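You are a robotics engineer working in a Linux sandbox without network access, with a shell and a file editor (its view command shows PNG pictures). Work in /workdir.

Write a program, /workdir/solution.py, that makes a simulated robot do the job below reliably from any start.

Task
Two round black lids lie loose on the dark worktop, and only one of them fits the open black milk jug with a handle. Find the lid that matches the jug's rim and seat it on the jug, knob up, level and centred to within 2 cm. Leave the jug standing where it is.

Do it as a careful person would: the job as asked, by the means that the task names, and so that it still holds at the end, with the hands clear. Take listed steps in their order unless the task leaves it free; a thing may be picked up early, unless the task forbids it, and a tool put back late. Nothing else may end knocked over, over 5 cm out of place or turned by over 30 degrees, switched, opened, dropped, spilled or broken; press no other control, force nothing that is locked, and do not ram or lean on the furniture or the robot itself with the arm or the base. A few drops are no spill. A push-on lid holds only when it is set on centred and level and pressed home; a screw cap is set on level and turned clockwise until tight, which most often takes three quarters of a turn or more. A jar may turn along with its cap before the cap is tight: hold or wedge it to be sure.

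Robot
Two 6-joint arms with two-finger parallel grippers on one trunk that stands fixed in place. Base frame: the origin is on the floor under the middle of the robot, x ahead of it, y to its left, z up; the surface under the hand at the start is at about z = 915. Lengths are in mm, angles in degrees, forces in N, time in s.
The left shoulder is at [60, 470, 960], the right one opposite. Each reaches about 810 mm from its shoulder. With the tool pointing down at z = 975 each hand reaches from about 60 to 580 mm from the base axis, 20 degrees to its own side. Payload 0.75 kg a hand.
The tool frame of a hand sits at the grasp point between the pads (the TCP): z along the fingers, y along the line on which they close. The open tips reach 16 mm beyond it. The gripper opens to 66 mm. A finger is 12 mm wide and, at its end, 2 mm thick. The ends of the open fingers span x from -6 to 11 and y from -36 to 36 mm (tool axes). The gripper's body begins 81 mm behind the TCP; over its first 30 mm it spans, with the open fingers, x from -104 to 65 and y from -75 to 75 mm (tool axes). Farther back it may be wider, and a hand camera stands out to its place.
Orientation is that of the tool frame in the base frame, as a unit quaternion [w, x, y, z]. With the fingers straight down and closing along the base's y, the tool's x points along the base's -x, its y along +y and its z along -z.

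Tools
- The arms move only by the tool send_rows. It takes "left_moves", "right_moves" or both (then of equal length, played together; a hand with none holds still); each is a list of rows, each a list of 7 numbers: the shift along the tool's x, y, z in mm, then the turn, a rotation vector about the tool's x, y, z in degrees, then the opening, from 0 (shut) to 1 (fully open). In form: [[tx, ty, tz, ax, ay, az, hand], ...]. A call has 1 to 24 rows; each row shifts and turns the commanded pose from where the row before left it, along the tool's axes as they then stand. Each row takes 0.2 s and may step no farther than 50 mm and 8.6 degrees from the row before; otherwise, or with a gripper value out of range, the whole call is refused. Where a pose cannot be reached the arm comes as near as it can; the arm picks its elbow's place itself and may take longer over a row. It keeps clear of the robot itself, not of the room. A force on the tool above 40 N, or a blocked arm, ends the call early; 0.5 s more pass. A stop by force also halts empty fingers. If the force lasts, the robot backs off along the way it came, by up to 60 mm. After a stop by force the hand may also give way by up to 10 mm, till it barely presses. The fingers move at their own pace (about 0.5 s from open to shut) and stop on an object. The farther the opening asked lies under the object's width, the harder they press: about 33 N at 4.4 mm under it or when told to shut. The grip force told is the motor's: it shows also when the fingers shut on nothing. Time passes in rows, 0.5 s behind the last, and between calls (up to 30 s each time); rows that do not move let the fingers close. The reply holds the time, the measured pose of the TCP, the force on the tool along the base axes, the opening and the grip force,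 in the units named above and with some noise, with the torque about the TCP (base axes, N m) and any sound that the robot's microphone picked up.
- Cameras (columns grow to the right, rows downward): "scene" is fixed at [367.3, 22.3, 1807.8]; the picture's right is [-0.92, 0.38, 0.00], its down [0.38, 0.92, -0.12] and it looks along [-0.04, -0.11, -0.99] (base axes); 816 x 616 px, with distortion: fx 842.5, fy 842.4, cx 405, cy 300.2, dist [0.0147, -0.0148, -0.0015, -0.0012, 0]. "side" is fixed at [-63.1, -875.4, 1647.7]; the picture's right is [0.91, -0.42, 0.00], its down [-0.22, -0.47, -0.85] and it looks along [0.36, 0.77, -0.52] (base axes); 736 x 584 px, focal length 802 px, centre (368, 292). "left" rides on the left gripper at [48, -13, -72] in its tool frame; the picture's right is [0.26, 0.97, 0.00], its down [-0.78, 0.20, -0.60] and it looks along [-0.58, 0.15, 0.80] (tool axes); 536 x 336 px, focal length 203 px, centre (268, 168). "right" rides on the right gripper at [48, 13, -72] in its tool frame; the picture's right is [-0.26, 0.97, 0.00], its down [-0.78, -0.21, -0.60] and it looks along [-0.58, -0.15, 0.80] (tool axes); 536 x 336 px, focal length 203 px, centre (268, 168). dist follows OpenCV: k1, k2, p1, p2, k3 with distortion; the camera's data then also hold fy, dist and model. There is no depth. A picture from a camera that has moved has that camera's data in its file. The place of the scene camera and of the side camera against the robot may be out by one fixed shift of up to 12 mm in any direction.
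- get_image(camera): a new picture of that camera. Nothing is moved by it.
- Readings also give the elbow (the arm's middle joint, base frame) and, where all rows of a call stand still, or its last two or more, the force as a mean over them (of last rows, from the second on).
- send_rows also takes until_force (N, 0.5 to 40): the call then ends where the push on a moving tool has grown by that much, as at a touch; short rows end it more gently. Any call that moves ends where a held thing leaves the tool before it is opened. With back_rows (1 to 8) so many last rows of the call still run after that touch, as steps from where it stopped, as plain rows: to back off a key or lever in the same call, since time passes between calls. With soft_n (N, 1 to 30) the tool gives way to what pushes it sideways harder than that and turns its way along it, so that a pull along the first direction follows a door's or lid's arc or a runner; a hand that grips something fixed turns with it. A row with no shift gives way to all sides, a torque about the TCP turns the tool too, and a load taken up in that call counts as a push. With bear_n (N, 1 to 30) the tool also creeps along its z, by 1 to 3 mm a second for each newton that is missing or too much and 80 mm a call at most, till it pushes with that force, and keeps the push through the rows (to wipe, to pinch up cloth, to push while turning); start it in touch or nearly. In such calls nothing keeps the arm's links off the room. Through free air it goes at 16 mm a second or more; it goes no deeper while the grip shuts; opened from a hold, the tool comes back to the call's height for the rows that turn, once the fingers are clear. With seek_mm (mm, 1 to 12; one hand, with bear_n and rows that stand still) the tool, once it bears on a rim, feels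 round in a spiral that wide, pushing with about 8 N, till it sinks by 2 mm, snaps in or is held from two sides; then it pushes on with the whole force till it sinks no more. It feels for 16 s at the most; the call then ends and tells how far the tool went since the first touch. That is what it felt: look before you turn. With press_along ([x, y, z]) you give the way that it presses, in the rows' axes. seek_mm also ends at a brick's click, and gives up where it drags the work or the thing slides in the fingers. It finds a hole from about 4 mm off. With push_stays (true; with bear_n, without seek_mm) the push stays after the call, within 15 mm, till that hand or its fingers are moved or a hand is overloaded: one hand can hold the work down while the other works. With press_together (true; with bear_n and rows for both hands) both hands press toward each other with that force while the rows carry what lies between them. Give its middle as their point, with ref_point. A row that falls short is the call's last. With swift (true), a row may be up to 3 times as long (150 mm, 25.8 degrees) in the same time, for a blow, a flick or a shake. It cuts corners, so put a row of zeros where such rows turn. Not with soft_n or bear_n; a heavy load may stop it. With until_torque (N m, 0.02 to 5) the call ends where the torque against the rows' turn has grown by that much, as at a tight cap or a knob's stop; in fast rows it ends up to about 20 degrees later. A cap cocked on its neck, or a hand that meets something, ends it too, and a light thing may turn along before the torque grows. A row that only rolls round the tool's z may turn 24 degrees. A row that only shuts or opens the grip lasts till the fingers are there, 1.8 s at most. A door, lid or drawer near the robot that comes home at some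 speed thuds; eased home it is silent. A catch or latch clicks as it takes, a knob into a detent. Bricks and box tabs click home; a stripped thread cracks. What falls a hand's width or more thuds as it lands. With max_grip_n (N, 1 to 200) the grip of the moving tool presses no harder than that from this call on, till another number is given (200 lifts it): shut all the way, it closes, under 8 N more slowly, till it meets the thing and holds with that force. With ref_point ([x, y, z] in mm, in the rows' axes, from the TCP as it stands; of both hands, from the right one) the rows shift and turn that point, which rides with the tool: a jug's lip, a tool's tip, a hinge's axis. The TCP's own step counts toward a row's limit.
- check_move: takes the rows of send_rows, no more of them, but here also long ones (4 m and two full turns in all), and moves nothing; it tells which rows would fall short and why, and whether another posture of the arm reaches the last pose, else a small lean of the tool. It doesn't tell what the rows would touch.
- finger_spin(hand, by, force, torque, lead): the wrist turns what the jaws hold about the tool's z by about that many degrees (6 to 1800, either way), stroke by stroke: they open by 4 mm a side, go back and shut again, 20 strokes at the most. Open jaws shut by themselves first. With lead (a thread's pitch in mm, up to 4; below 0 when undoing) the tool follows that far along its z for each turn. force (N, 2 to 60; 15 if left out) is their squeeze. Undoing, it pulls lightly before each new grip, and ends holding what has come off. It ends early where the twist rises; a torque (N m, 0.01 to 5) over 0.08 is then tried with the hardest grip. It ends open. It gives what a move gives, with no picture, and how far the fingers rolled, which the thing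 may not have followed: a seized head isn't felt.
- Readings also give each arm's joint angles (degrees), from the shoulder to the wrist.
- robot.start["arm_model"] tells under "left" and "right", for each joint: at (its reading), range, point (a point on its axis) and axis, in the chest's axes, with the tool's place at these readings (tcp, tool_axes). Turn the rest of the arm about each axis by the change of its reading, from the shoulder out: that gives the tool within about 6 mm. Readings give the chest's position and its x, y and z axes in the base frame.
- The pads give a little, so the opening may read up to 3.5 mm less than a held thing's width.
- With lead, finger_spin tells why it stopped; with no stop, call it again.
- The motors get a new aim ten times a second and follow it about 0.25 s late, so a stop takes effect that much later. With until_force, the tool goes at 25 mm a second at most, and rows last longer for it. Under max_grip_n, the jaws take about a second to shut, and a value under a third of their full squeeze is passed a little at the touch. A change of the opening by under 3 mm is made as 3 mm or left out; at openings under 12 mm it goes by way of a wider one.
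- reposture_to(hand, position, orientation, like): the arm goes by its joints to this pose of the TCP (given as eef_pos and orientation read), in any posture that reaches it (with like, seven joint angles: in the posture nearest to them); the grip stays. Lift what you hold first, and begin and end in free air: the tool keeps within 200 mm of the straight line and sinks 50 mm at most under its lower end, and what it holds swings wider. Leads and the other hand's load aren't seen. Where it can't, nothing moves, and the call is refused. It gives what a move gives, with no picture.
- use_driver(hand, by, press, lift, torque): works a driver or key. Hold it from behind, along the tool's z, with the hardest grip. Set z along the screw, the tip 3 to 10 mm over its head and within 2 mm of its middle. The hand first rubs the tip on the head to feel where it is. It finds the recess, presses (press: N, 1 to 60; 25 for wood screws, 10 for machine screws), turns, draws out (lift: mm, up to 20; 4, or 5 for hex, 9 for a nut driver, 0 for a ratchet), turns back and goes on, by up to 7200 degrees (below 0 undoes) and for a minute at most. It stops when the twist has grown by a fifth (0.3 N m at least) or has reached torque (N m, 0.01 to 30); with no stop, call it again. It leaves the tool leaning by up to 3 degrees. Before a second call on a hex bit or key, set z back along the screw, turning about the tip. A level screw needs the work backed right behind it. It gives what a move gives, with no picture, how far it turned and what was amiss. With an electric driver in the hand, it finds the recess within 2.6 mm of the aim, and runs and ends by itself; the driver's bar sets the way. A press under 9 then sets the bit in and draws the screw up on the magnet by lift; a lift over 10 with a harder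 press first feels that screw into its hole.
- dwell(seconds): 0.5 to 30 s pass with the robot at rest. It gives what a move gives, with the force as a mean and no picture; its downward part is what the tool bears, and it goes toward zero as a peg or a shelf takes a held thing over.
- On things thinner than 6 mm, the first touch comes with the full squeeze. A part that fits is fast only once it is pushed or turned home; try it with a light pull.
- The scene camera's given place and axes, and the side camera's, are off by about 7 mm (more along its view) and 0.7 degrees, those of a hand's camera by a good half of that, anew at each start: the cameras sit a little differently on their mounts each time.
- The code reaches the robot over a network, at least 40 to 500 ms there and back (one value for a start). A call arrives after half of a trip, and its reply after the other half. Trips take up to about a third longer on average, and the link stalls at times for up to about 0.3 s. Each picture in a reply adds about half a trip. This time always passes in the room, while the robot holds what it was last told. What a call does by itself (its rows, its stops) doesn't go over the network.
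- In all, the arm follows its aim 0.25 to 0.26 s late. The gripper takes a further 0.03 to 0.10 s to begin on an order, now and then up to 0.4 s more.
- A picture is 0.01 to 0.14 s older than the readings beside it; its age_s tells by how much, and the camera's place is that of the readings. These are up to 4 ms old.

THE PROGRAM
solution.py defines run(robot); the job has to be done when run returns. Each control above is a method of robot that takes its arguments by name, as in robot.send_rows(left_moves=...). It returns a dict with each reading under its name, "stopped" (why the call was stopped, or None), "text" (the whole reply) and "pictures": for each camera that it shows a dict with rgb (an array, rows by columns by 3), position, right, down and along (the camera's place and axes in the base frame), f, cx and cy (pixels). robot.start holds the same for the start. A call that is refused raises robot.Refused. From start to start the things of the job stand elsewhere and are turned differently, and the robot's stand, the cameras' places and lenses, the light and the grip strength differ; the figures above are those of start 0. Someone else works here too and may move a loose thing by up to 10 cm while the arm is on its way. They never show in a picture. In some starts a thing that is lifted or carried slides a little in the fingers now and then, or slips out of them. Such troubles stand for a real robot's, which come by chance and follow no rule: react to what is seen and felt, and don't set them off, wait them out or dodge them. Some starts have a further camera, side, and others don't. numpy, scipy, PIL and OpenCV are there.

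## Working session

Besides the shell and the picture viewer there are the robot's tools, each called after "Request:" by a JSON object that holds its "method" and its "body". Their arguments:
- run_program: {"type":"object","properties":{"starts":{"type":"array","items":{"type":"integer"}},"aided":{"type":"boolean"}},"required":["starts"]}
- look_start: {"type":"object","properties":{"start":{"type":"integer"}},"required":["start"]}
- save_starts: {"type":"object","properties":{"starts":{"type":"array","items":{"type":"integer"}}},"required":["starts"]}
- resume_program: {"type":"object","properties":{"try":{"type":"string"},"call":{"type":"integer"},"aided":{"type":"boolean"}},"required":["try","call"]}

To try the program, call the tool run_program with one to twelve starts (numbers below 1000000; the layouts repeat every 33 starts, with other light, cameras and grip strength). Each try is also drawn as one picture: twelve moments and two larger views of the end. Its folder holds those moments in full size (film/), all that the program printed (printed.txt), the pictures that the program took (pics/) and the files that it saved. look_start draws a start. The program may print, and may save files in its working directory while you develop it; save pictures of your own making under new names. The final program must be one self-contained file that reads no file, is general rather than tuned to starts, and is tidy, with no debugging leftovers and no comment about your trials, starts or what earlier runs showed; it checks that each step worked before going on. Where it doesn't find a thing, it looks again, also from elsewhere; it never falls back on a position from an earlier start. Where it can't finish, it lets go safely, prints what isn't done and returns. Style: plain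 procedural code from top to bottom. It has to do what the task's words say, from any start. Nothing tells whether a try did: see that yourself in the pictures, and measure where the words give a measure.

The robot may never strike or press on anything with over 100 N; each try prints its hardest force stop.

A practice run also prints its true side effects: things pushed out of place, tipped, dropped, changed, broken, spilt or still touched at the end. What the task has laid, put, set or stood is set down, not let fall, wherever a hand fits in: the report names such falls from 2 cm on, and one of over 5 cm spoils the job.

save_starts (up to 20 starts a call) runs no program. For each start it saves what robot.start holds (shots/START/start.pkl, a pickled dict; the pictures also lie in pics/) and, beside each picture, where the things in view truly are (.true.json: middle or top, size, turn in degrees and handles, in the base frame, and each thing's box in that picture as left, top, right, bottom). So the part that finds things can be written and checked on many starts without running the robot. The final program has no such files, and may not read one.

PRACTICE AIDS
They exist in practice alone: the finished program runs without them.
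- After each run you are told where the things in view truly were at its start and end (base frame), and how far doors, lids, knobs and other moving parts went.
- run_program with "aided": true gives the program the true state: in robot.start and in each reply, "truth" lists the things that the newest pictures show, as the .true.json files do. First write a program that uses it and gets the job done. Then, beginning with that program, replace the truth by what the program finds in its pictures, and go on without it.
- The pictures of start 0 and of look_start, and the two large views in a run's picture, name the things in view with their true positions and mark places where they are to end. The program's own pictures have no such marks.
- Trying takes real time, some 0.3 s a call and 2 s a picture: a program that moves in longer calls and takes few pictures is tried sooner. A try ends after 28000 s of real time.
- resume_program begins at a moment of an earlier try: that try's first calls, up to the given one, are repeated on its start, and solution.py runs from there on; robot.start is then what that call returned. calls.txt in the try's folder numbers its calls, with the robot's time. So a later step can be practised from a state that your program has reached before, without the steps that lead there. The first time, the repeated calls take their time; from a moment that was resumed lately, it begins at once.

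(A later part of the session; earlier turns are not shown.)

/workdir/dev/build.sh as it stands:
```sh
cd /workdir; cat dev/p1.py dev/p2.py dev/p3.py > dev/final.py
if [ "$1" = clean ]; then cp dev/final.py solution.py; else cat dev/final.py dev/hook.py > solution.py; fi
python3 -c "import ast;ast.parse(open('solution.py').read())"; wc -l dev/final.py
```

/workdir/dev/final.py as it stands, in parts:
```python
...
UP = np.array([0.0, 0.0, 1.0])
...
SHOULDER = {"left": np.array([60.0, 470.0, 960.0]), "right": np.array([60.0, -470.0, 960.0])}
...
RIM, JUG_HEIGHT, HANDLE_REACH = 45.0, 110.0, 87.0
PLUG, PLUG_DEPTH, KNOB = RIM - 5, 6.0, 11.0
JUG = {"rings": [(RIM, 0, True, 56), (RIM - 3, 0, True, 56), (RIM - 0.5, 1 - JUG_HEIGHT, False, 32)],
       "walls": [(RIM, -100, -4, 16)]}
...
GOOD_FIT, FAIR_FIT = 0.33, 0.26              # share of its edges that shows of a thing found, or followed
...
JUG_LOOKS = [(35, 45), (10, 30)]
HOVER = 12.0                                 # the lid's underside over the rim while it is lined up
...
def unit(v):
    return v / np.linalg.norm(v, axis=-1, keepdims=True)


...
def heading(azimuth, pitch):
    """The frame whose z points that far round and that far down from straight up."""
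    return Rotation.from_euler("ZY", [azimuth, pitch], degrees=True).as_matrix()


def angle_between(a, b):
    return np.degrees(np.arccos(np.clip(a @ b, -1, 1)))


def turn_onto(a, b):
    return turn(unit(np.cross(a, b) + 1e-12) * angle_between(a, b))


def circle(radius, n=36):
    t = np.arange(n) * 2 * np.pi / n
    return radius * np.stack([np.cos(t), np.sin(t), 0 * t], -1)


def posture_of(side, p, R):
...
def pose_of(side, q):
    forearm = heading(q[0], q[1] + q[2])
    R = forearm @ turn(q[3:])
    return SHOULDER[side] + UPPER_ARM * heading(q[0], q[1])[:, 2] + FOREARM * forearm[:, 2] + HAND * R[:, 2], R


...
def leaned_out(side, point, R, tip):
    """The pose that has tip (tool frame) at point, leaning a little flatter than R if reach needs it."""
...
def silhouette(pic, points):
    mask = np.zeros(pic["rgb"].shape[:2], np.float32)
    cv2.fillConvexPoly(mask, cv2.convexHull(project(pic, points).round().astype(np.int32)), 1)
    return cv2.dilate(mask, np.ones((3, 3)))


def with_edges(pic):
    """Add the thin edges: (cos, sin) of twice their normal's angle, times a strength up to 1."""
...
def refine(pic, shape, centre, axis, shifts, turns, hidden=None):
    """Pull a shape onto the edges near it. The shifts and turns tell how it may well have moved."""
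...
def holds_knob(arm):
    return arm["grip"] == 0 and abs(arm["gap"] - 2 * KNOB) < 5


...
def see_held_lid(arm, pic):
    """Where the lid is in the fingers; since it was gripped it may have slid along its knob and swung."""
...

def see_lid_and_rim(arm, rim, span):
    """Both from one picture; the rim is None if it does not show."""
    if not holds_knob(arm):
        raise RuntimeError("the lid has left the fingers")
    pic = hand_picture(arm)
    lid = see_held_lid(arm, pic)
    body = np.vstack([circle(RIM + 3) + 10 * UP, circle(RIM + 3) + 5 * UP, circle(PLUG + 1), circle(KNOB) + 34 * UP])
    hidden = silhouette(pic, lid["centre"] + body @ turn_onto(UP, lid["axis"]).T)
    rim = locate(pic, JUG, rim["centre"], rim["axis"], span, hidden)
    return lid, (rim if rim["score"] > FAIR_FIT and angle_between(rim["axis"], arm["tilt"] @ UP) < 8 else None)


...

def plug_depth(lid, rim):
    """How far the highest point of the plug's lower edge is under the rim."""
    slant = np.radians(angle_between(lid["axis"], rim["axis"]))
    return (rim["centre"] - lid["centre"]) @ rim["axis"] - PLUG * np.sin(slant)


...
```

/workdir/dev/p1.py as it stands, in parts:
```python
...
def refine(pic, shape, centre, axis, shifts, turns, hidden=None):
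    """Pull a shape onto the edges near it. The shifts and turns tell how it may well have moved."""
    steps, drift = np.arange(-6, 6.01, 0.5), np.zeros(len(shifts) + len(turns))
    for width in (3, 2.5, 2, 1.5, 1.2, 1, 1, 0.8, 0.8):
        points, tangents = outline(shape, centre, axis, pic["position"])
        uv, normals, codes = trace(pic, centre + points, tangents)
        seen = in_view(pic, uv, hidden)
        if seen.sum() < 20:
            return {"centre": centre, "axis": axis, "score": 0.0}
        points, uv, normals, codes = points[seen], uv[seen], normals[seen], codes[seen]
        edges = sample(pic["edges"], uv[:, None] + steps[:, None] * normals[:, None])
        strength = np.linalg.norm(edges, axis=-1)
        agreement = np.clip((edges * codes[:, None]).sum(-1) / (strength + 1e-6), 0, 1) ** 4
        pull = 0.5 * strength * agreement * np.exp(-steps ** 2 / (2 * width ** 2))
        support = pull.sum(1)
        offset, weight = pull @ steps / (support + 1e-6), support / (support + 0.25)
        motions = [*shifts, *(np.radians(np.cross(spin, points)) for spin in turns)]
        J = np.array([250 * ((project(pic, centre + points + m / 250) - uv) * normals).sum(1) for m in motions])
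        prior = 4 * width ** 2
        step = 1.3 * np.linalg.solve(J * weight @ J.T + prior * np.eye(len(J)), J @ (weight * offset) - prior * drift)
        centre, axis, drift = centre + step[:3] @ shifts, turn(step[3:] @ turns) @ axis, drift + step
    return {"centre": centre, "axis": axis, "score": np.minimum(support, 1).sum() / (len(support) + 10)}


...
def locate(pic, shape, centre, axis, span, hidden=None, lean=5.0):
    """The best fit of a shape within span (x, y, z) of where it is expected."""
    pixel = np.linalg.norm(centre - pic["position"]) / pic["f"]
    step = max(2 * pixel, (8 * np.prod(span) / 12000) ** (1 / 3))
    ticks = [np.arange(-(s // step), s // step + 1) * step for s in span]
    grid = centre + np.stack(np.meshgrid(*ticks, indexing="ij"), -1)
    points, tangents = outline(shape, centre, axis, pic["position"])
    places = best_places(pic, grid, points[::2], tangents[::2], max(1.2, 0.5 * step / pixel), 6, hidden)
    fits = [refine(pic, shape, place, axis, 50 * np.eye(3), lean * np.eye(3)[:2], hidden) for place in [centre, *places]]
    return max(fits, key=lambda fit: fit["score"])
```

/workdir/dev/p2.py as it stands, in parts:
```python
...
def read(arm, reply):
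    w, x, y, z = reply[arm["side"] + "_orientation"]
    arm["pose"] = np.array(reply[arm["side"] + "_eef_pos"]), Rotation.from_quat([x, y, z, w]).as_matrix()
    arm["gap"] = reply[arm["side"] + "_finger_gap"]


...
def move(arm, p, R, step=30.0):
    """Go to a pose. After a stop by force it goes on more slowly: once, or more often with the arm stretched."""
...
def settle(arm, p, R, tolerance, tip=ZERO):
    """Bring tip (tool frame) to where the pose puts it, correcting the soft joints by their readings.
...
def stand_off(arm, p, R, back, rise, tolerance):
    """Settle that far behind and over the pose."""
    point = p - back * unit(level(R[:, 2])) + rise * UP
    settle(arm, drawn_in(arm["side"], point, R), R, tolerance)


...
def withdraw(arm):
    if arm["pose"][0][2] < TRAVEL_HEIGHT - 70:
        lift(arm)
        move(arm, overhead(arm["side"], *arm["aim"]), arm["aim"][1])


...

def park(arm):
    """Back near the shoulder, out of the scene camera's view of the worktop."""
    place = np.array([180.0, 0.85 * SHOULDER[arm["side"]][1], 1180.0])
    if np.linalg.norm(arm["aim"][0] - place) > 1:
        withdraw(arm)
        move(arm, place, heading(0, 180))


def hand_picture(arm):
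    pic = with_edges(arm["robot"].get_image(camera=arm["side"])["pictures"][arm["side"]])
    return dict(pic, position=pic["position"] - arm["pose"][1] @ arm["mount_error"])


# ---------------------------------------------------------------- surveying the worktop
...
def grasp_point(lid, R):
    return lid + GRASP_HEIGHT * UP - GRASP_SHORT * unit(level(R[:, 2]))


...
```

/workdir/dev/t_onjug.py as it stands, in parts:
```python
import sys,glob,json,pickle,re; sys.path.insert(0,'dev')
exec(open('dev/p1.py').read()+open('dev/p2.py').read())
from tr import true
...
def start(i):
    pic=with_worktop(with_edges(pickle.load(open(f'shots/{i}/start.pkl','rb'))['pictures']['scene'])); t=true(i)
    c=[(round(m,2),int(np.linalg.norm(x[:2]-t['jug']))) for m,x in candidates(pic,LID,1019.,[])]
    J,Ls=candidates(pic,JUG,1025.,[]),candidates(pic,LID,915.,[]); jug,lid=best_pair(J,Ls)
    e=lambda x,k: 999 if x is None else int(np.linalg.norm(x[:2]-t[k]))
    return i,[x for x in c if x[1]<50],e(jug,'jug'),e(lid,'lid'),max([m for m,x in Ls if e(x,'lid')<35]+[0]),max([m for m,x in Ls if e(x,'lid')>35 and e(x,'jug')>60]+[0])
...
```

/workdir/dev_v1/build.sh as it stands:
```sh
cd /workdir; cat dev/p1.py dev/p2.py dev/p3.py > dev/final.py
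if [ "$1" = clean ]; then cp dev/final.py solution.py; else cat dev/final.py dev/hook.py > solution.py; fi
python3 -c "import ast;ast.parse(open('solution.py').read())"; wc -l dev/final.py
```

```bash
cd /workdir; cat dev/show.py; ls runs/014_start6/pics | head -30; cat > dev/t_rim.py <<'E'
import sys,pickle,glob,numpy as np
sys.path.insert(0,'dev')
from final import *
from PIL import Image
np.set_printoptions(precision=1,suppress=True)
def load(run):
    L=pickle.load(open(f'runs/{run}/log.pkl','rb')); fs=sorted(glob.glob(f'runs/{run}/pics/*.png'))
    fs=[f for f in fs if not f.split('/')[-1].startswith('000')]
    assert len(fs)==len(L),(len(fs),len(L))
    for e,f in zip(L,fs): e['file']=f
    return L
if __name__=='__main__':
  for run in sys.argv[1:]:
    L=load(run); H=[e for e in L if [k for k,_ in e['fits']]==['LID','JUG']]
    ref=H[-1]['fits'][1][1]
    for e in H:
        pic=with_edges(dict(e['pic'],rgb=np.array(Image.open(e['file']).convert('RGB'))))
        lid,rim=e['fits'][0][1],e['fits'][1][1]
        body = np.vstack([circle(RIM + 3) + 10 * UP, circle(RIM + 3) + 5 * UP, circle(PLUG + 1), circle(KNOB) + 34 * UP])
        hidden = silhouette(pic, lid["centre"] + body @ turn_onto(UP, lid["axis"]).T)
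        s=f"{run} {e['n']} h {(lid['centre']-ref['centre'])[2]:.0f} old {rim['centre']-ref['centre']} {rim['score']:.2f} |"
        for d in ([0,0,0],[1.2,0,0],[-1.2,0,0],[0,1.2,1.2],[0,-1.2,-1.2]):
            r=refine(pic,JUG,ref['centre']+d,ref['axis'],1.0*np.eye(3),0.5*np.eye(3)[:2],hidden)
            s+=f" {r['centre']-ref['centre']} {r['score']:.2f}"
        print(s)
E
python3 dev/t_rim.py 014_start6 014_start46 014_start1 014_start19
```

```text
import sys,pickle,glob
exec(open('/workdir/dev/p1.py').read())
def load(run):
    L=pickle.load(open(run+'/log.pkl','rb'))
    for e,f in zip(L,[f for f in sorted(glob.glob(run+'/pics/*.png')) if '/000_' not in f]):
        e['pic']['rgb']=cv2.imread(f)[:,:,::-1].copy()
    return L
def draw(pic,fits,k=1):
    im=cv2.resize((255*(pic['rgb'][:,:,::-1]/255.)**.6).astype(np.uint8),None,fx=k,fy=k,interpolation=cv2.INTER_CUBIC)
    for shape,f in fits:
        rel,_=outline(globals()[shape],f['centre'],f['axis'],pic['position'])
        for u,v in (project(pic,f['centre']+rel)+.5)*k-.5:
            if abs(u)<5000 and abs(v)<5000: cv2.circle(im,(int(u*16),int(v*16)),16,(0,255,0) if shape=='LID' else (0,200,255),-1,cv2.LINE_AA,4)
    return im
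if __name__=='__main__':
    k=float(sys.argv[1]); ims=[]
    for a in sys.argv[2:]:
        run,ns=a.split(':'); L=load('runs/'+run)
        for e in L:
            if ns=='all' or str(e['n']) in ns.split(','):
                best={}
                for s,f in e['fits']:
                    if s not in best or f['score']>best[s]['score']: best[s]=f
                im=draw(e['pic'],best.items(),k); im=cv2.resize(im,(int(536*k),int(336*k)),interpolation=cv2.INTER_AREA)
                cv2.putText(im,f"{run[4:]} #{e['n']} "+' '.join(f"{s} {f['score']:.2f}" for s,f in best.items()),(5,18),0,.55,(0,255,255),2); ims.append(im)
    c=max(1,int(3.3/k))
    while len(ims)%c: ims.append(ims[0]*0)
    cv2.imwrite('/tmp/a.png',np.vstack([np.hstack(ims[j:j+c]) for j in range(0,len(ims),c)]))
000_left.json
000_left.png
000_right.json
000_right.png
000_scene.json
000_scene.png
000_side.json
000_side.png
010_scene.json
010_scene.png
021_scene.json
021_scene.png
029_scene.json
029_scene.png
033_right.json
033_right.png
040_right.json
040_right.png
043_right.json
043_right.png
045_right.json
045_right.png
068_scene.json
068_scene.png
072_left.json
072_left.png
079_left.json
079_left.png
083_left.json
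083_left.png
014_start6 78 h 38 old [ 0.5 -0.7  2. ] 0.51 | [ 0.9 -0.8  1.2] 0.47 [ 1.4 -0.9  0.8] 0.47 [-1.2 -0.9  0. ] 0.24 [ 0.4 -0.5  1.9] 0.47 [-0.2 -1.1 -1. ] 0.27
014_start6 86 h 7 old [ 0.5 -0.7  2. ] 0.00 | [0. 0. 0.] 0.00 [1.2 0.  0. ] 0.00 [-1.2  0.   0. ] 0.00 [0.  1.2 1.2] 0.00 [ 0.  -1.2 -1.2] 0.00
014_start6 119 h 37 old [ 0.9 -0.8  1.7] 0.44 | [ 0.2 -0.4  0. ] 0.00 [1.2 0.  0. ] 0.00 [-1.2  0.   0. ] 0.00 [0.  1.2 1.2] 0.00 [ 0.  -1.2 -1.2] 0.00
014_start6 122 h 13 old [-2.7 -1.8  1.8] 0.35 | [ 0.1 -0.2  0.3] 0.38 [1.2 0.  0. ] 0.00 [-0.1 -0.3  0.3] 0.37 [ 0.1 -0.1  0.6] 0.42 [ 0.  -1.2 -1.2] 0.00
014_start6 135 h 14 old [ 0.1 -0.1  0.7] 0.42 | [ 0.2 -0.1  0.3] 0.42 [ 0.4 -0.   0.1] 0.40 [-0.  -0.1  0.4] 0.43 [0.1 0.  0.7] 0.44 [ 0.3 -0.3 -0.3] 0.33
014_start6 138 h 14 old [-3.2 -1.8  2.4] 0.40 | [-0.1 -0.2  0.3] 0.45 [ 0.1 -0.1  0.2] 0.45 [-0.3 -0.3  0.3] 0.44 [-0.2 -0.1  0.8] 0.44 [ 0.  -0.7 -0.9] 0.00
014_start6 143 h 14 old [ 0.1 -0.1  0.6] 0.49 | [ 0.1 -0.2  0.2] 0.00 [ 0.8 -0.1 -0.3] 0.00 [-0.1 -0.2  0.4] 0.42 [ 0.  -0.1  0.6] 0.43 [ 0.  -1.2 -1.2] 0.00
014_start6 147 h 14 old [0. 0. 0.] 0.41 | [-0. -0.  0.] 0.40 [1.2 0.  0. ] 0.00 [-0.3 -0.2  0.1] 0.37 [0.  0.7 0.9] 0.00 [ 0.  -1.2 -1.2] 0.00
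014_start46 25 h 40 old [-1.6  2.   1.6] 0.64 | [-1.4  2.1  1. ] 0.62 [-1.2  2.2  0.8] 0.61 [-1.6  1.9  1.2] 0.62 [-1.4  2.1  1.1] 0.63 [-0.6 -0.3 -0.5] 0.25
014_start46 41 h 13 old [-1.   0.3  0.2] 0.52 | [-0.9  0.3 -0.1] 0.51 [ 0.5  0.8 -0.9] 0.39 [-1.   0.2  0. ] 0.53 [-0.1  0.9  1.4] 0.25 [-0.8  0.3 -0.3] 0.51
014_start46 48 h 12 old [0. 0. 0.] 0.56 | [-0. -0.  0.] 0.56 [ 0.1  0.1 -0.1] 0.56 [-0.1 -0.1  0.1] 0.56 [0.2 1.  1. ] 0.25 [ 0.  -0.  -0.1] 0.56
014_start1 24 h 38 old [-1.5  0.2 -2.5] 0.54 | [-1.4 -0.2 -1.2] 0.50 [1.3 0.1 0. ] 0.14 [-1.6 -0.3 -1.1] 0.50 [-0.6  0.8  0.5] 0.21 [-1.4 -0.2 -1.5] 0.49
014_start1 36 h 8 old [ 1.  -0.1 -0.5] 0.50 | [ 0.9 -0.2  0.2] 0.49 [ 1.1 -0.2  0.1] 0.49 [-0.5 -0.4  0.8] 0.36 [0.7 1.1 1.6] 0.18 [ 0.3 -0.6 -1.9] 0.12
014_start1 38 h 14 old [0. 0. 0.] 0.52 | [ 0. -0.  0.] 0.54 [0.1 0.  0. ] 0.53 [-0.1 -0.   0. ] 0.51 [0.6 1.3 1.2] 0.20 [-0.  -0.  -0.3] 0.39
014_start19 56 h 32 old [0.4 0.4 0. ] 0.61 | [0.3 0.4 0. ] 0.61 [ 0.6  0.3 -0.1] 0.61 [0.  0.5 0.1] 0.60 [0.  0.6 0.3] 0.61 [ 0.6  0.1 -0.3] 0.60
014_start19 77 h 14 old [-0.1  0.1 -0.2] 0.65 | [-0.1  0.1 -0.2] 0.64 [ 0.   0.1 -0.2] 0.64 [-0.2  0.1 -0.1] 0.64 [-0.1  0.2 -0.1] 0.63 [-0.   0.1 -0.3] 0.64
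014_start19 98 h 14 old [0. 0. 0.] 0.64 | [-0. -0.  0.] 0.64 [ 0.1 -0.  -0. ] 0.64 [-0.1  0.   0. ] 0.63 [-0.1  0.1  0.1] 0.64 [ 0.1 -0.1 -0.1] 0.63
```

```bash
cd /workdir; python3 - <<'E'
import re
p=open('dev/p1.py').read()
p=p.replace("if seen.sum() < 20:","if seen.sum() < 12:")
p=p.replace('''    return max(fits, key=lambda fit: fit["score"])
''','''    return max(fits, key=lambda fit: fit["score"] - 0.1 * np.linalg.norm((fit["centre"] - centre) / span))
''')
open('dev/p1.py','w').write(p)
E
sh dev/build.sh; cat > dev/t_rim2.py <<'E'
import sys; sys.path.insert(0,'dev')
from t_rim import *
rng=np.random.default_rng(0)
for run in sys.argv[1:]:
    L=load(run); H=[e for e in L if [k for k,_ in e['fits']]==['LID','JUG']]
    ref=H[-1]['fits'][1][1]
    for e in H:
        pic=with_edges(dict(e['pic'],rgb=np.array(Image.open(e['file']).convert('RGB'))))
        lid,rim=e['fits'][0][1],e['fits'][1][1]
        body = np.vstack([circle(RIM + 3) + 10 * UP, circle(RIM + 3) + 5 * UP, circle(PLUG + 1), circle(KNOB) + 34 * UP])
        hidden = silhouette(pic, lid["centre"] + body @ turn_onto(UP, lid["axis"]).T)
        h=(lid['centre']-ref['centre'])[2]
        s=f"{run[4:]} {e['n']} h {h:.0f} old {rim['centre']-ref['centre']} {rim['score']:.2f} |"
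        for k in range(5):
            span=(24,24,14) if h>25 else (6,6,4)
            r=locate(pic,JUG,ref['centre']+rng.normal(size=3)*np.array(span)/5,ref['axis'],span,hidden,5 if h>25 else 1)
            s+=f" {r['centre']-ref['centre']} {r['score']:.2f}"
        print(s)
E
python3 dev/t_rim2.py 014_start6 014_start46 014_start1 014_start19
```

```text
787 dev/final.py
start6 78 h 38 old [ 0.5 -0.7  2. ] 0.51 | [ 0.5 -0.8  2.1] 0.50 [ 0.5 -0.8  2.1] 0.50 [ 0.5 -0.8  2.1] 0.50 [ 0.5 -0.8  2.1] 0.50 [ 0.5 -0.8  2.1] 0.50
start6 86 h 7 old [ 0.5 -0.7  2. ] 0.00 | [-0.5 -0.6  0.1] 0.33 [-0.5 -0.6  0.1] 0.33 [-3.9 -0.2  3.4] 0.12 [-0.5 -0.6  0.1] 0.33 [-0.5 -0.6  0.1] 0.33
start6 119 h 37 old [ 0.9 -0.8  1.7] 0.44 | [ 1.8 -1.1  0.2] 0.43 [ 1.  -0.9  1.8] 0.44 [ 1.9 -1.1 -0. ] 0.43 [ 1.  -0.9  1.7] 0.43 [ 1.8 -1.1  0.2] 0.43
start6 122 h 13 old [-2.7 -1.8  1.8] 0.35 | [ 0.1 -0.2  0.4] 0.39 [ 0.1 -0.2  0.4] 0.38 [ 0.1 -0.2  0.4] 0.38 [ 0.1 -0.2  0.4] 0.38 [ 0.1 -0.2  0.4] 0.38
start6 135 h 14 old [ 0.1 -0.1  0.7] 0.42 | [ 0.2 -0.1  0.4] 0.43 [ 0.2 -0.1  0.4] 0.43 [ 0.2 -0.1  0.4] 0.43 [ 0.2 -0.1  0.4] 0.43 [ 0.2 -0.1  0.4] 0.43
start6 138 h 14 old [-3.2 -1.8  2.4] 0.40 | [-0.1 -0.2  0.5] 0.47 [ 2.6  1.4 -1.4] 0.37 [-0.1 -0.2  0.4] 0.44 [-0.1 -0.2  0.4] 0.44 [-0.1 -0.2  0.4] 0.44
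start6 143 h 14 old [ 0.1 -0.1  0.6] 0.49 | [ 0.1 -0.1  0.4] 0.45 [ 0.1 -0.1  0.4] 0.45 [ 0.1 -0.1  0.4] 0.45 [ 0.1 -0.1  0.4] 0.45 [ 0.1 -0.1  0.4] 0.45
start6 147 h 14 old [0. 0. 0.] 0.41 | [-0. -0. -0.] 0.40 [ 2.8  1.5 -1.9] 0.39 [-0. -0. -0.] 0.40 [-0. -0. -0.] 0.40 [-0. -0. -0.] 0.40
start46 25 h 40 old [-1.6  2.   1.6] 0.64 | [-1.6  2.   1.5] 0.64 [-1.6  2.   1.5] 0.64 [-1.6  2.   1.5] 0.64 [-1.6  2.   1.5] 0.64 [-1.6  2.   1.5] 0.64
start46 41 h 13 old [-1.   0.3  0.2] 0.52 | [-1.   0.3  0. ] 0.52 [-1.   0.3  0. ] 0.52 [-1.   0.3  0. ] 0.52 [-1.   0.3  0. ] 0.52 [-1.   0.3  0. ] 0.52
start46 48 h 12 old [0. 0. 0.] 0.56 | [-0. -0. -0.] 0.56 [-0. -0. -0.] 0.56 [-0. -0. -0.] 0.56 [-0. -0. -0.] 0.56 [-0. -0. -0.] 0.56
start1 24 h 38 old [-1.5  0.2 -2.5] 0.54 | [-1.5  0.2 -2.4] 0.54 [-1.5  0.2 -2.3] 0.54 [-1.5  0.2 -2.3] 0.53 [-1.5  0.2 -2.4] 0.54 [-1.5  0.2 -2.4] 0.54
start1 36 h 8 old [ 1.  -0.1 -0.5] 0.50 | [ 1.  -0.2  0.2] 0.49 [ 1.  -0.2  0.2] 0.49 [ 1.  -0.2  0.2] 0.49 [ 1.  -0.2  0.2] 0.49 [ 1.  -0.2  0.2] 0.49
start1 38 h 14 old [0. 0. 0.] 0.52 | [ 0. -0.  0.] 0.52 [ 0. -0.  0.] 0.52 [ 0. -0.  0.] 0.52 [ 0. -0.  0.] 0.52 [ 0. -0.  0.] 0.52
start19 56 h 32 old [0.4 0.4 0. ] 0.61 | [0.4 0.4 0. ] 0.61 [0.4 0.4 0. ] 0.61 [0.4 0.4 0. ] 0.61 [0.4 0.4 0. ] 0.61 [0.4 0.4 0. ] 0.61
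start19 77 h 14 old [-0.1  0.1 -0.2] 0.65 | [-0.1  0.1 -0.2] 0.65 [-0.1  0.1 -0.2] 0.65 [-0.1  0.1 -0.2] 0.65 [-0.1  0.1 -0.2] 0.65 [-0.1  0.1 -0.2] 0.65
start19 98 h 14 old [0. 0. 0.] 0.64 | [ 0. -0.  0.] 0.64 [ 0. -0.  0.] 0.64 [-0. -0.  0.] 0.64 [-0. -0.  0.] 0.64 [ 0. -0.  0.] 0.64
```

```bash
cd /workdir; awk '/fit 56 JUG/{p=1} p' runs/014_start19/log.txt | sed -e 's/gap [0-9.]* //' -e 's/^ *//' | cut -c1-135 | head -64
```

```text
fit 56 JUG [ 630.5   -6.4 1021. ] d [-0.3 -1.1  1.4] ax [ 0.3 -0.1] 0.61 lid [600.0, 17.0, 1073.0] tilt 1 jug [630.5  -3.1] z 970.0 til
#57 t134.9 left 6 [627.8, -4.0, 1064.6] F [-26.5, 23.8, -8.6] q [42.0, 51.0, 0.0, 28.2, -12.3, 40.0, 13.4]
#58 t136.3 left 2 [628.8, -4.6, 1063.7] F [-7.1, 6.7, -0.8] q [42.0, 51.5, 0.0, 27.4, -12.3, 40.3, 13.4]
#59 t138.5 left 6 [625.4, -2.2, 1090.9] F [18.2, -16.8, 1.9] q [42.0, 50.1, 0.0, 25.8, -12.0, 41.3, 13.1]
#60 t140.2 left 2 [625.0, -0.6, 1093.1] F [-19.8, 18.7, -9.1] q [42.0, 49.3, 0.0, 27.2, -12.5, 40.7, 13.7]
STOPPED 60 left in row  : the force on the tool passed its limit at 40  el 15.899999999999999
#61 t142.7 left 5 [621.5, 0.9, 1106.9] F [-9.2, 7.5, -5.7] q [42.0, 46.7, 0.0, 30.3, -12.6, 38.5, 14.6]
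STOPPED 61 left in row  : the force on the tool passed its limit at 40  el 19.0
#62 t144.3 left 3 [620.3, 0.5, 1108.2] F [24.2, -23.2, 5.6] q [42.1, 46.6, 0.0, 30.1, -12.6, 38.9, 14.5]
#63 t146.7 left 5 [626.3, -4.4, 1060.3] F [-9.7, 9.4, -0.9] q [42.1, 50.2, 0.0, 30.6, -12.9, 38.5, 14.8]
#64 t148.2 left 2 [626.7, -4.9, 1059.6] F [-25.7, 25.1, -8.7] q [42.1, 50.8, 0.0, 29.4, -12.5, 39.5, 13.8]
#65 t150.4 left 6 [623.4, -4.5, 1087.1] F [8.6, -7.1, -4.0] q [42.1, 49.4, 0.0, 27.9, -11.7, 40.0, 12.8]
#66 t151.8 left 2 [622.8, -3.8, 1090.7] F [16.5, -16.4, -0.2] q [42.1, 49.1, 0.0, 27.9, -11.7, 40.1, 12.8]
#67 t153.8 left 5 [627.4, -5.0, 1060.1] F [-24.1, 24.8, -8.3] q [42.1, 51.2, 0.0, 28.3, -12.4, 40.1, 13.7]
#68 t156.1 left 6 [622.9, -3.2, 1089.3] F [16.3, -14.2, 0.4] q [42.1, 48.9, 0.0, 28.4, -11.9, 39.9, 13.2]
#69 t157.5 left 2 [622.9, -3.0, 1090.2] F [12.7, -11.9, -1.8] q [42.1, 48.8, 0.0, 28.4, -11.9, 39.9, 13.2]
#70 t159.5 left 5 [626.0, -5.7, 1067.4] F [-3.5, 4.1, 2.3] q [42.1, 50.8, 0.0, 28.2, -11.9, 40.0, 13.2]
#71 t160.9 left 2 [627.4, -4.1, 1066.4] F [5.2, -4.6, 6.8] q [42.1, 50.8, 0.0, 28.3, -12.7, 39.9, 14.0]
#72 t162.3 left 2 [627.0, -4.4, 1060.9] F [-10.1, 8.6, -0.9] q [42.1, 51.1, 0.0, 28.5, -12.6, 40.1, 13.4]
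#73 t163.7 left 2 [627.0, -5.8, 1057.2] F [-24.8, 25.1, -8.6] q [42.2, 51.7, 0.0, 27.7, -12.6, 40.7, 13.5]
#74 t165.9 left 6 [623.0, -4.2, 1087.1] F [24.4, -23.9, 6.1] q [42.2, 49.4, 0.0, 27.7, -12.1, 40.4, 13.2]
#75 t167.3 left 2 [622.6, -3.7, 1090.2] F [22.4, -20.7, 3.4] q [42.2, 49.2, 0.0, 27.7, -12.1, 40.5, 13.0]
#76 t169.4 left 5 [627.4, -6.7, 1066.2] F [-1.5, 2.2, 3.2] q [42.2, 51.8, 0.0, 26.5, -12.4, 40.6, 13.3]
settle 20 calls tol 0.7 [ 0.6 -1.5  3.9] bias [-0.1 -1.2  1.1 -0.  -0.1 -0.3]
fit 77 LID [ 630.9   -7.8 1034.7] ax [-0.9  0.3] 0.40 lid [631.0, -4.0, 1055.0] tilt 1 jug [630.5  -3.1] z 970.0 tilt 0
held [26.2  0.8 17.9] slid -1.4 swung 0.1
fit 77 JUG [ 630.    -6.7 1020.8] d [-0.5 -0.2 -0.2] ax [ 0.5 -0.1] 0.65 lid [631.0, -4.0, 1055.0] tilt 1 jug [630.5  -3.1] z 970.0 til
#78 t172.6 left 6 [623.3, -3.8, 1091.3] F [28.6, -27.1, 8.4] q [42.2, 49.6, 0.0, 26.8, -12.2, 40.7, 13.3]
#79 t174.6 left 2 [623.3, -4.2, 1074.6] F [27.9, -26.3, 7.6] q [42.2, 49.5, 0.0, 29.4, -12.2, 39.7, 13.5]
#80 t176.5 left 5 [625.6, -6.4, 1048.6] F [0.7, -1.5, 5.3] q [42.2, 51.0, 0.0, 30.5, -12.3, 39.0, 13.6]
#81 t178.7 left 6 [623.8, -3.7, 1070.9] F [11.3, -11.4, -1.8] q [42.2, 49.7, 0.0, 29.6, -12.4, 39.8, 13.8]
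#82 t180.1 left 2 [623.1, -2.9, 1081.4] F [-4.5, 4.9, -10.4] q [42.2, 49.0, 0.0, 29.4, -12.5, 39.8, 13.7]
#83 t182.0 left 5 [627.4, -5.1, 1057.2] F [-9.8, 8.3, -0.6] q [42.1, 51.4, 0.0, 28.4, -12.7, 40.1, 14.1]
#84 t184.3 left 6 [624.7, -3.1, 1082.9] F [12.5, -11.8, -0.8] q [42.2, 49.7, 0.0, 27.8, -12.7, 40.4, 14.1]
#85 t185.7 left 2 [624.2, -2.1, 1085.9] F [-3.5, 4.6, -9.7] q [42.2, 49.5, 0.0, 27.6, -12.8, 40.7, 14.1]
#86 t187.6 left 5 [627.7, -6.0, 1060.0] F [-14.3, 13.4, -3.4] q [42.2, 51.9, 0.0, 27.0, -12.5, 40.6, 13.6]
#87 t189.8 left 6 [623.1, -3.2, 1088.4] F [13.9, -14.7, 0.3] q [42.2, 49.0, 0.0, 28.4, -12.4, 39.9, 13.8]
#88 t191.2 left 2 [623.4, -2.7, 1085.7] F [26.0, -24.2, 7.2] q [42.2, 48.9, 0.0, 28.9, -12.5, 39.9, 13.8]
#89 t193.3 left 5 [628.2, -5.9, 1050.5] F [-24.9, 24.4, -8.8] q [42.2, 52.3, 0.0, 27.6, -12.7, 40.7, 13.9]
#90 t195.8 left 6 [624.5, -3.0, 1079.5] F [-11.3, 10.6, -6.4] q [42.2, 49.6, 0.0, 28.5, -12.9, 40.2, 14.1]
STOPPED 90 left in row  : the force on the tool passed its limit at 40  el 17.2
#91 t197.7 left 7 [621.7, 0.0, 1095.1] F [-25.4, 24.1, -10.4] q [42.2, 48.2, 0.0, 28.6, -12.9, 40.7, 14.3]
STOPPED 91 left in row  : the force on the tool passed its limit at 40  el 17.3
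#92 t199.4 left 6 [621.2, 0.3, 1094.6] F [-11.8, 13.0, -4.8] q [42.2, 47.2, 0.0, 30.8, -13.3, 39.1, 14.8]
STOPPED 92 left in row  : the force on the tool passed its limit at 40  el 19.5
#93 t201.6 left 6 [618.0, 2.0, 1111.9] F [-5.1, 6.4, -9.7] q [42.2, 46.1, 0.0, 30.2, -13.0, 39.7, 14.2]
#94 t203.0 left 2 [618.2, 0.4, 1107.1] F [27.5, -24.7, 9.3] q [42.4, 46.0, 0.0, 31.4, -13.7, 38.7, 15.0]
#95 t205.0 left 5 [621.1, -3.5, 1074.0] F [-26.5, 25.6, -10.0] q [42.4, 48.4, 0.0, 31.6, -13.0, 38.9, 14.4]
#96 t206.4 left 2 [624.5, -4.9, 1064.7] F [-26.6, 24.8, -8.6] q [42.2, 49.7, 0.0, 30.8, -12.9, 38.5, 14.2]
#97 t207.8 left 2 [625.6, -4.8, 1064.6] F [-17.7, 15.9, -4.4] q [42.2, 50.1, 0.0, 30.0, -12.7, 38.8, 14.0]
settle 20 calls tol 0.7 [-0.4  0.2  0.3] bias [ 0.1  1.2 -2.6 -0.1  1.8  0.1]
fit 98 LID [ 629.2   -5.8 1035.1] ax [-1.1  0.4] 0.40 lid [629.0, -2.0, 1055.0] tilt 1 jug [630.5  -3.1] z 970.0 tilt 0
held [24.4  1.  16.9] slid 0.6 swung 0.1
fit 98 JUG [ 630.1   -6.8 1021. ] d [ 0.1 -0.1  0.2] ax [ 0.3 -0.1] 0.64 lid [629.0, -2.0, 1055.0] tilt 1 jug [630.5  -3.1] z 970.0 til
lined up 42 calls h 14.1 miss [0.1 0.1] tilt 1.5 0.40 0.64 slid 1
#99 t211.4 left 8 [628.8, -6.2, 1045.7] F [-15.1, 14.1, -1.9] q [42.1, 52.2, 0.0, 28.6, -12.9, 39.8, 14.2]
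fit 100 LID [ 631.9   -6.5 1016.2] ax [ 0.1 -0.5] 0.39 lid [632.0, -3.0, 1037.0] tilt 1 jug [630.5  -3.1] z 970.0 tilt 0
held [24.3  1.2 16.9] slid 0.8 swung 0.3
depth 100 4.4 tilt 0.5 (1037.0, 1)
#101 t214.5 left 2 [629.0, -5.8, 1046.2] F [7.0, -5.5, 3.9] q [42.1, 52.2, 0.0, 28.5, -13.2, 39.8, 14.3]
fit 102 LID [ 631.4   -6.3 1015.8] ax [-0.1 -0. ] 0.39 lid [632.0, -3.0, 1036.0] tilt 0 jug [630.5  -3.1] z 970.0 tilt 0
held [25.4  0.6 17. ] slid -0.2 swung 0.7
depth 102 4.9 tilt 0.4 (1036.0, 0)
#103 t218.4 left 10 [618.4, 2.8, 1126.6] F [25.5, -24.5, 8.2] q [42.2, 46.2, 0.0, 28.1, -13.0, 40.1, 14.0]
```

```bash
cd /workdir; python3 - <<'E'
p=open('dev/p2.py').read()
old=p[p.index("def park(arm):"):p.index("def hand_picture")]
new='''def park(arm):
    """Back near the shoulder, out of the scene camera's view. A hand far out to its side draws in first."""
    shoulder = SHOULDER[arm["side"]]
    outward = np.array([0, np.sign(shoulder[1]), 0])
    place = shoulder + (100, 0, 220) - 55 * outward
    if np.linalg.norm(arm["aim"][0] - place) > 1:
        withdraw(arm)
        if (arm["aim"][0] - shoulder) @ outward > 40:
            move(arm, shoulder + 220 * UP + 110 * outward, heading(0, 180))
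        move(arm, place, heading(0, 180))


'''
p=p.replace(old,new); open('dev/p2.py','w').write(p)
p=open('dev/p3.py').read()
old=p[p.index("def see_lid_and_rim"):p.index("def plug_depth")]
new='''def see_lid_and_rim(arm, rim, span, lean):
    """Both from one picture; a rim that does not show stays as expected, with a score of 0."""
    if not holds_knob(arm):
        raise RuntimeError("the lid has left the fingers")
    pic = hand_picture(arm)
    lid = see_held_lid(arm, pic)
    body = np.vstack([circle(RIM + 3) + 10 * UP, circle(RIM + 3) + 5 * UP, circle(PLUG + 1), circle(KNOB) + 34 * UP])
    hidden = silhouette(pic, lid["centre"] + body @ turn_onto(UP, lid["axis"]).T)
    fit = locate(pic, JUG, rim["centre"], rim["axis"], span, hidden, lean)
    shows = fit["score"] > FAIR_FIT and angle_between(fit["axis"], arm["tilt"] @ UP) < 8
    return lid, (fit if shows else dict(rim, score=0.0))


def carry_to_jug(arm, jug, R):
    """Bring the lifted lid to where its hand's camera sees the rim under it."""
    expected = {"centre": jug + arm["offset"], "axis": arm["tilt"] @ UP}
    for back, rise in JUG_LOOKS:
        stand_off(arm, grasp_point(expected["centre"] - PLUG_DEPTH * UP, R), R, back, rise, 4)
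        lid, rim = see_lid_and_rim(arm, expected, (24, 24, 14), 5.0)
        if rim["score"] > GOOD_FIT:
            return lid, rim
    arm["gauged"] = False
    raise RuntimeError("the jug's rim is not where it was seen")


def descent(side, point, rim):
    """How a point moves for each mm that the shoulder lowers it, in the hand's picture."""
    across = np.cross(UP, point - SHOULDER[side])
    way = turn_onto(UP, rim["axis"]) @ np.cross(across, point - SHOULDER[side])
    return way / -(way @ rim["axis"])


def line_up(arm, lid, rim, beyond):
    """Hover with the lid level and so placed that lowering it by the shoulder takes it into the rim.

    The hand's picture leans against the arm's readings as the rim's axis does in it.
    """
    side, R = arm["side"], arm["pose"][1]
    beyond = beyond * unit(np.cross(R[:, 1], rim["axis"]))
    for _ in range(6):
        if angle_between(R @ arm["held"][1], rim["axis"]) > 1.5:
            R = turn_onto(R @ arm["held"][1], rim["axis"]) @ R
        over = rim["centre"] + beyond - HOVER * descent(side, rim["centre"], rim)
        aim = lid["centre"] + turn_onto(rim["axis"], UP) @ (over - lid["centre"])
        settle(arm, *leaned_out(side, aim, R, arm["held"][0]), 0.7, arm["held"][0])
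        lid, rim = see_lid_and_rim(arm, dict(rim, centre=rim["centre"] + aim - over), (6, 6, 4), 1.5)
        height = (lid["centre"] - rim["centre"]) @ rim["axis"]
        miss = np.linalg.norm(lid["centre"] + height * descent(side, lid["centre"], rim) - rim["centre"] - beyond)
        if rim["score"] and miss < 1.1 and height < HOVER + 6 and angle_between(lid["axis"], rim["axis"]) < 5:
            break
    if not rim["score"]:
        raise RuntimeError("the jug's rim is not to be seen under the lid")
    return lid, rim


'''
p=p.replace(old,new); open('dev/p3.py','w').write(p)
E
sh dev/build.sh; python3 - <<'E'
import sys,pickle; sys.path.insert(0,'/workdir/dev')
from final import *
np.set_printoptions(precision=1,suppress=True)
d=pickle.load(open('/workdir/shots/6/start.pkl','rb'))
print([j['range'] for j in d['arm_model']['right']['joints']] if 'joints' in d['arm_model']['right'] else d['arm_model']['right'].keys())
R=heading(0,180)
for a in ([255,-650,1147],[186,-704,1152],[193,-698,1146]):
    way=[np.array(a,float),np.array([60,-580,1180.]),np.array([160,-415,1180.])]
    out=[]
    for p0,p1 in zip(way,way[1:]):
        for q in np.linspace(posture_of('right',p0,R),posture_of('right',p1,R),7):
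            p,Rr=pose_of('right',q); out.append((p+Rr@[-104,0,-100])[:2].round())
    print(np.array(out).astype(int).tolist())
print(posture_of('right',way[1],R),posture_of('right',way[2],R))
E
python3 dev/t_onjug.py 2>&1 | tail -5
```

```text
796 dev/final.py
dict_keys(['at', 'range', 'point', 'axis', 'slides', 'tcp', 'tool_axes'])
[[359, -650], [319, -655], [280, -652], [245, -642], [213, -626], [185, -605], [164, -580], [164, -580], [211, -580], [251, -562], [280, -532], [292, -494], [287, -453], [264, -415]]
[[290, -704], [261, -690], [235, -672], [212, -652], [193, -629], [177, -605], [164, -580], [164, -580], [211, -580], [251, -562], [280, -532], [292, -494], [287, -453], [264, -415]]
[[297, -698], [267, -686], [240, -670], [216, -651], [195, -629], [177, -605], [164, -580], [164, -580], [211, -580], [251, -562], [280, -532], [292, -494], [287, -453], [264, -415]]
[-90.  -29.   88.5 -91.1  91.1 -52. ] [ 28.8 -28.3  88.2  30.1 117.2  17.3]
runs/010_start48 (400, 640, 3) onjug [((0.58), 203)] lids [] jugs []
runs/010_start6 (400, 640, 3) onjug [((0.51), 311)] lids [] jugs []
open jug taken as lidded [(1, [(np.float64(0.38), 8)]), (3, [(np.float64(0.38), 11)]), (17, [(np.float64(0.33), 7)]), (24, [(np.float64(0.33), 4)]), (30, [(np.float64(0.34), 15)]), (33, [(np.float64(0.36), 15)]), (34, [(np.float64(0.35), 3)]), (53, [(np.float64(0.34), 7)]), (54, [(np.float64(0.37), 4), (np.float64(0.37), 4)]), (55, [(np.float64(0.4), 19), (np.float64(0.4), 19)]), (65, [(np.float64(0.33), 5)]), (66, [(np.float64(0.35), 5)]), (82, [(np.float64(0.37), 23)])]
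bad [(40, 7, 999)]
lid merit [0.0, 0.45, 0.54, 0.58, 0.61, 0.69] false [0.35, 0.38, 0.39, 0.47, 0.48, 0.51]
```

```bash
cd /workdir; grep -n "outward" dev/p2.py; sed -i 's/move(arm, shoulder + 220 \* UP + 110 \* outward, heading(0, 180))/move(arm, shoulder + 220 * UP + 110 * outward, heading(90 * outward[1], 180))/' dev/p2.py; sh dev/build.sh; python3 - <<'E'
import sys,pickle; sys.path.insert(0,'/workdir/dev')
from final import *
np.set_printoptions(precision=1,suppress=True)
R=heading(0,180)
for a,h in (([255,-650,1147],(325,-590)),([186,-704,1152],(275,-640)),([193,-698,1146],(275,-590))):
    way=[(np.array(a,float),R),(np.array([60,-580,1180.]),heading(-90,180)),(np.array([160,-415,1180.]),R)]
    out=[]
    for w0,w1 in zip(way,way[1:]):
        for q in np.linspace(posture_of('right',*w0),posture_of('right',*w1),8):
            p,Rr=pose_of('right',q)
            pts=np.array([[-104,y,-100] for y in (-30,0,30)]+[[x,y,-100] for x in (-40,40) for y in (-75,75)])@Rr.T+p
            out.append(np.linalg.norm(pts[:,:2]-h,axis=1).min().round())
    print(np.array(out).astype(int).tolist())
E
```

```text
123:    outward = np.array([0, np.sign(shoulder[1]), 0])
124:    place = shoulder + (100, 0, 220) - 55 * outward
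127:        if (arm["aim"][0] - shoulder) @ outward > 40:
128:            move(arm, shoulder + 220 * UP + 110 * outward, heading(0, 180))
796 dev/final.py
[34, 51, 75, 100, 126, 150, 172, 192, 192, 151, 120, 90, 70, 80, 108, 157]
[37, 50, 69, 81, 95, 110, 126, 141, 141, 109, 80, 53, 61, 90, 138, 168]
[53, 64, 76, 88, 102, 116, 130, 143, 143, 101, 71, 41, 31, 43, 91, 125]
```

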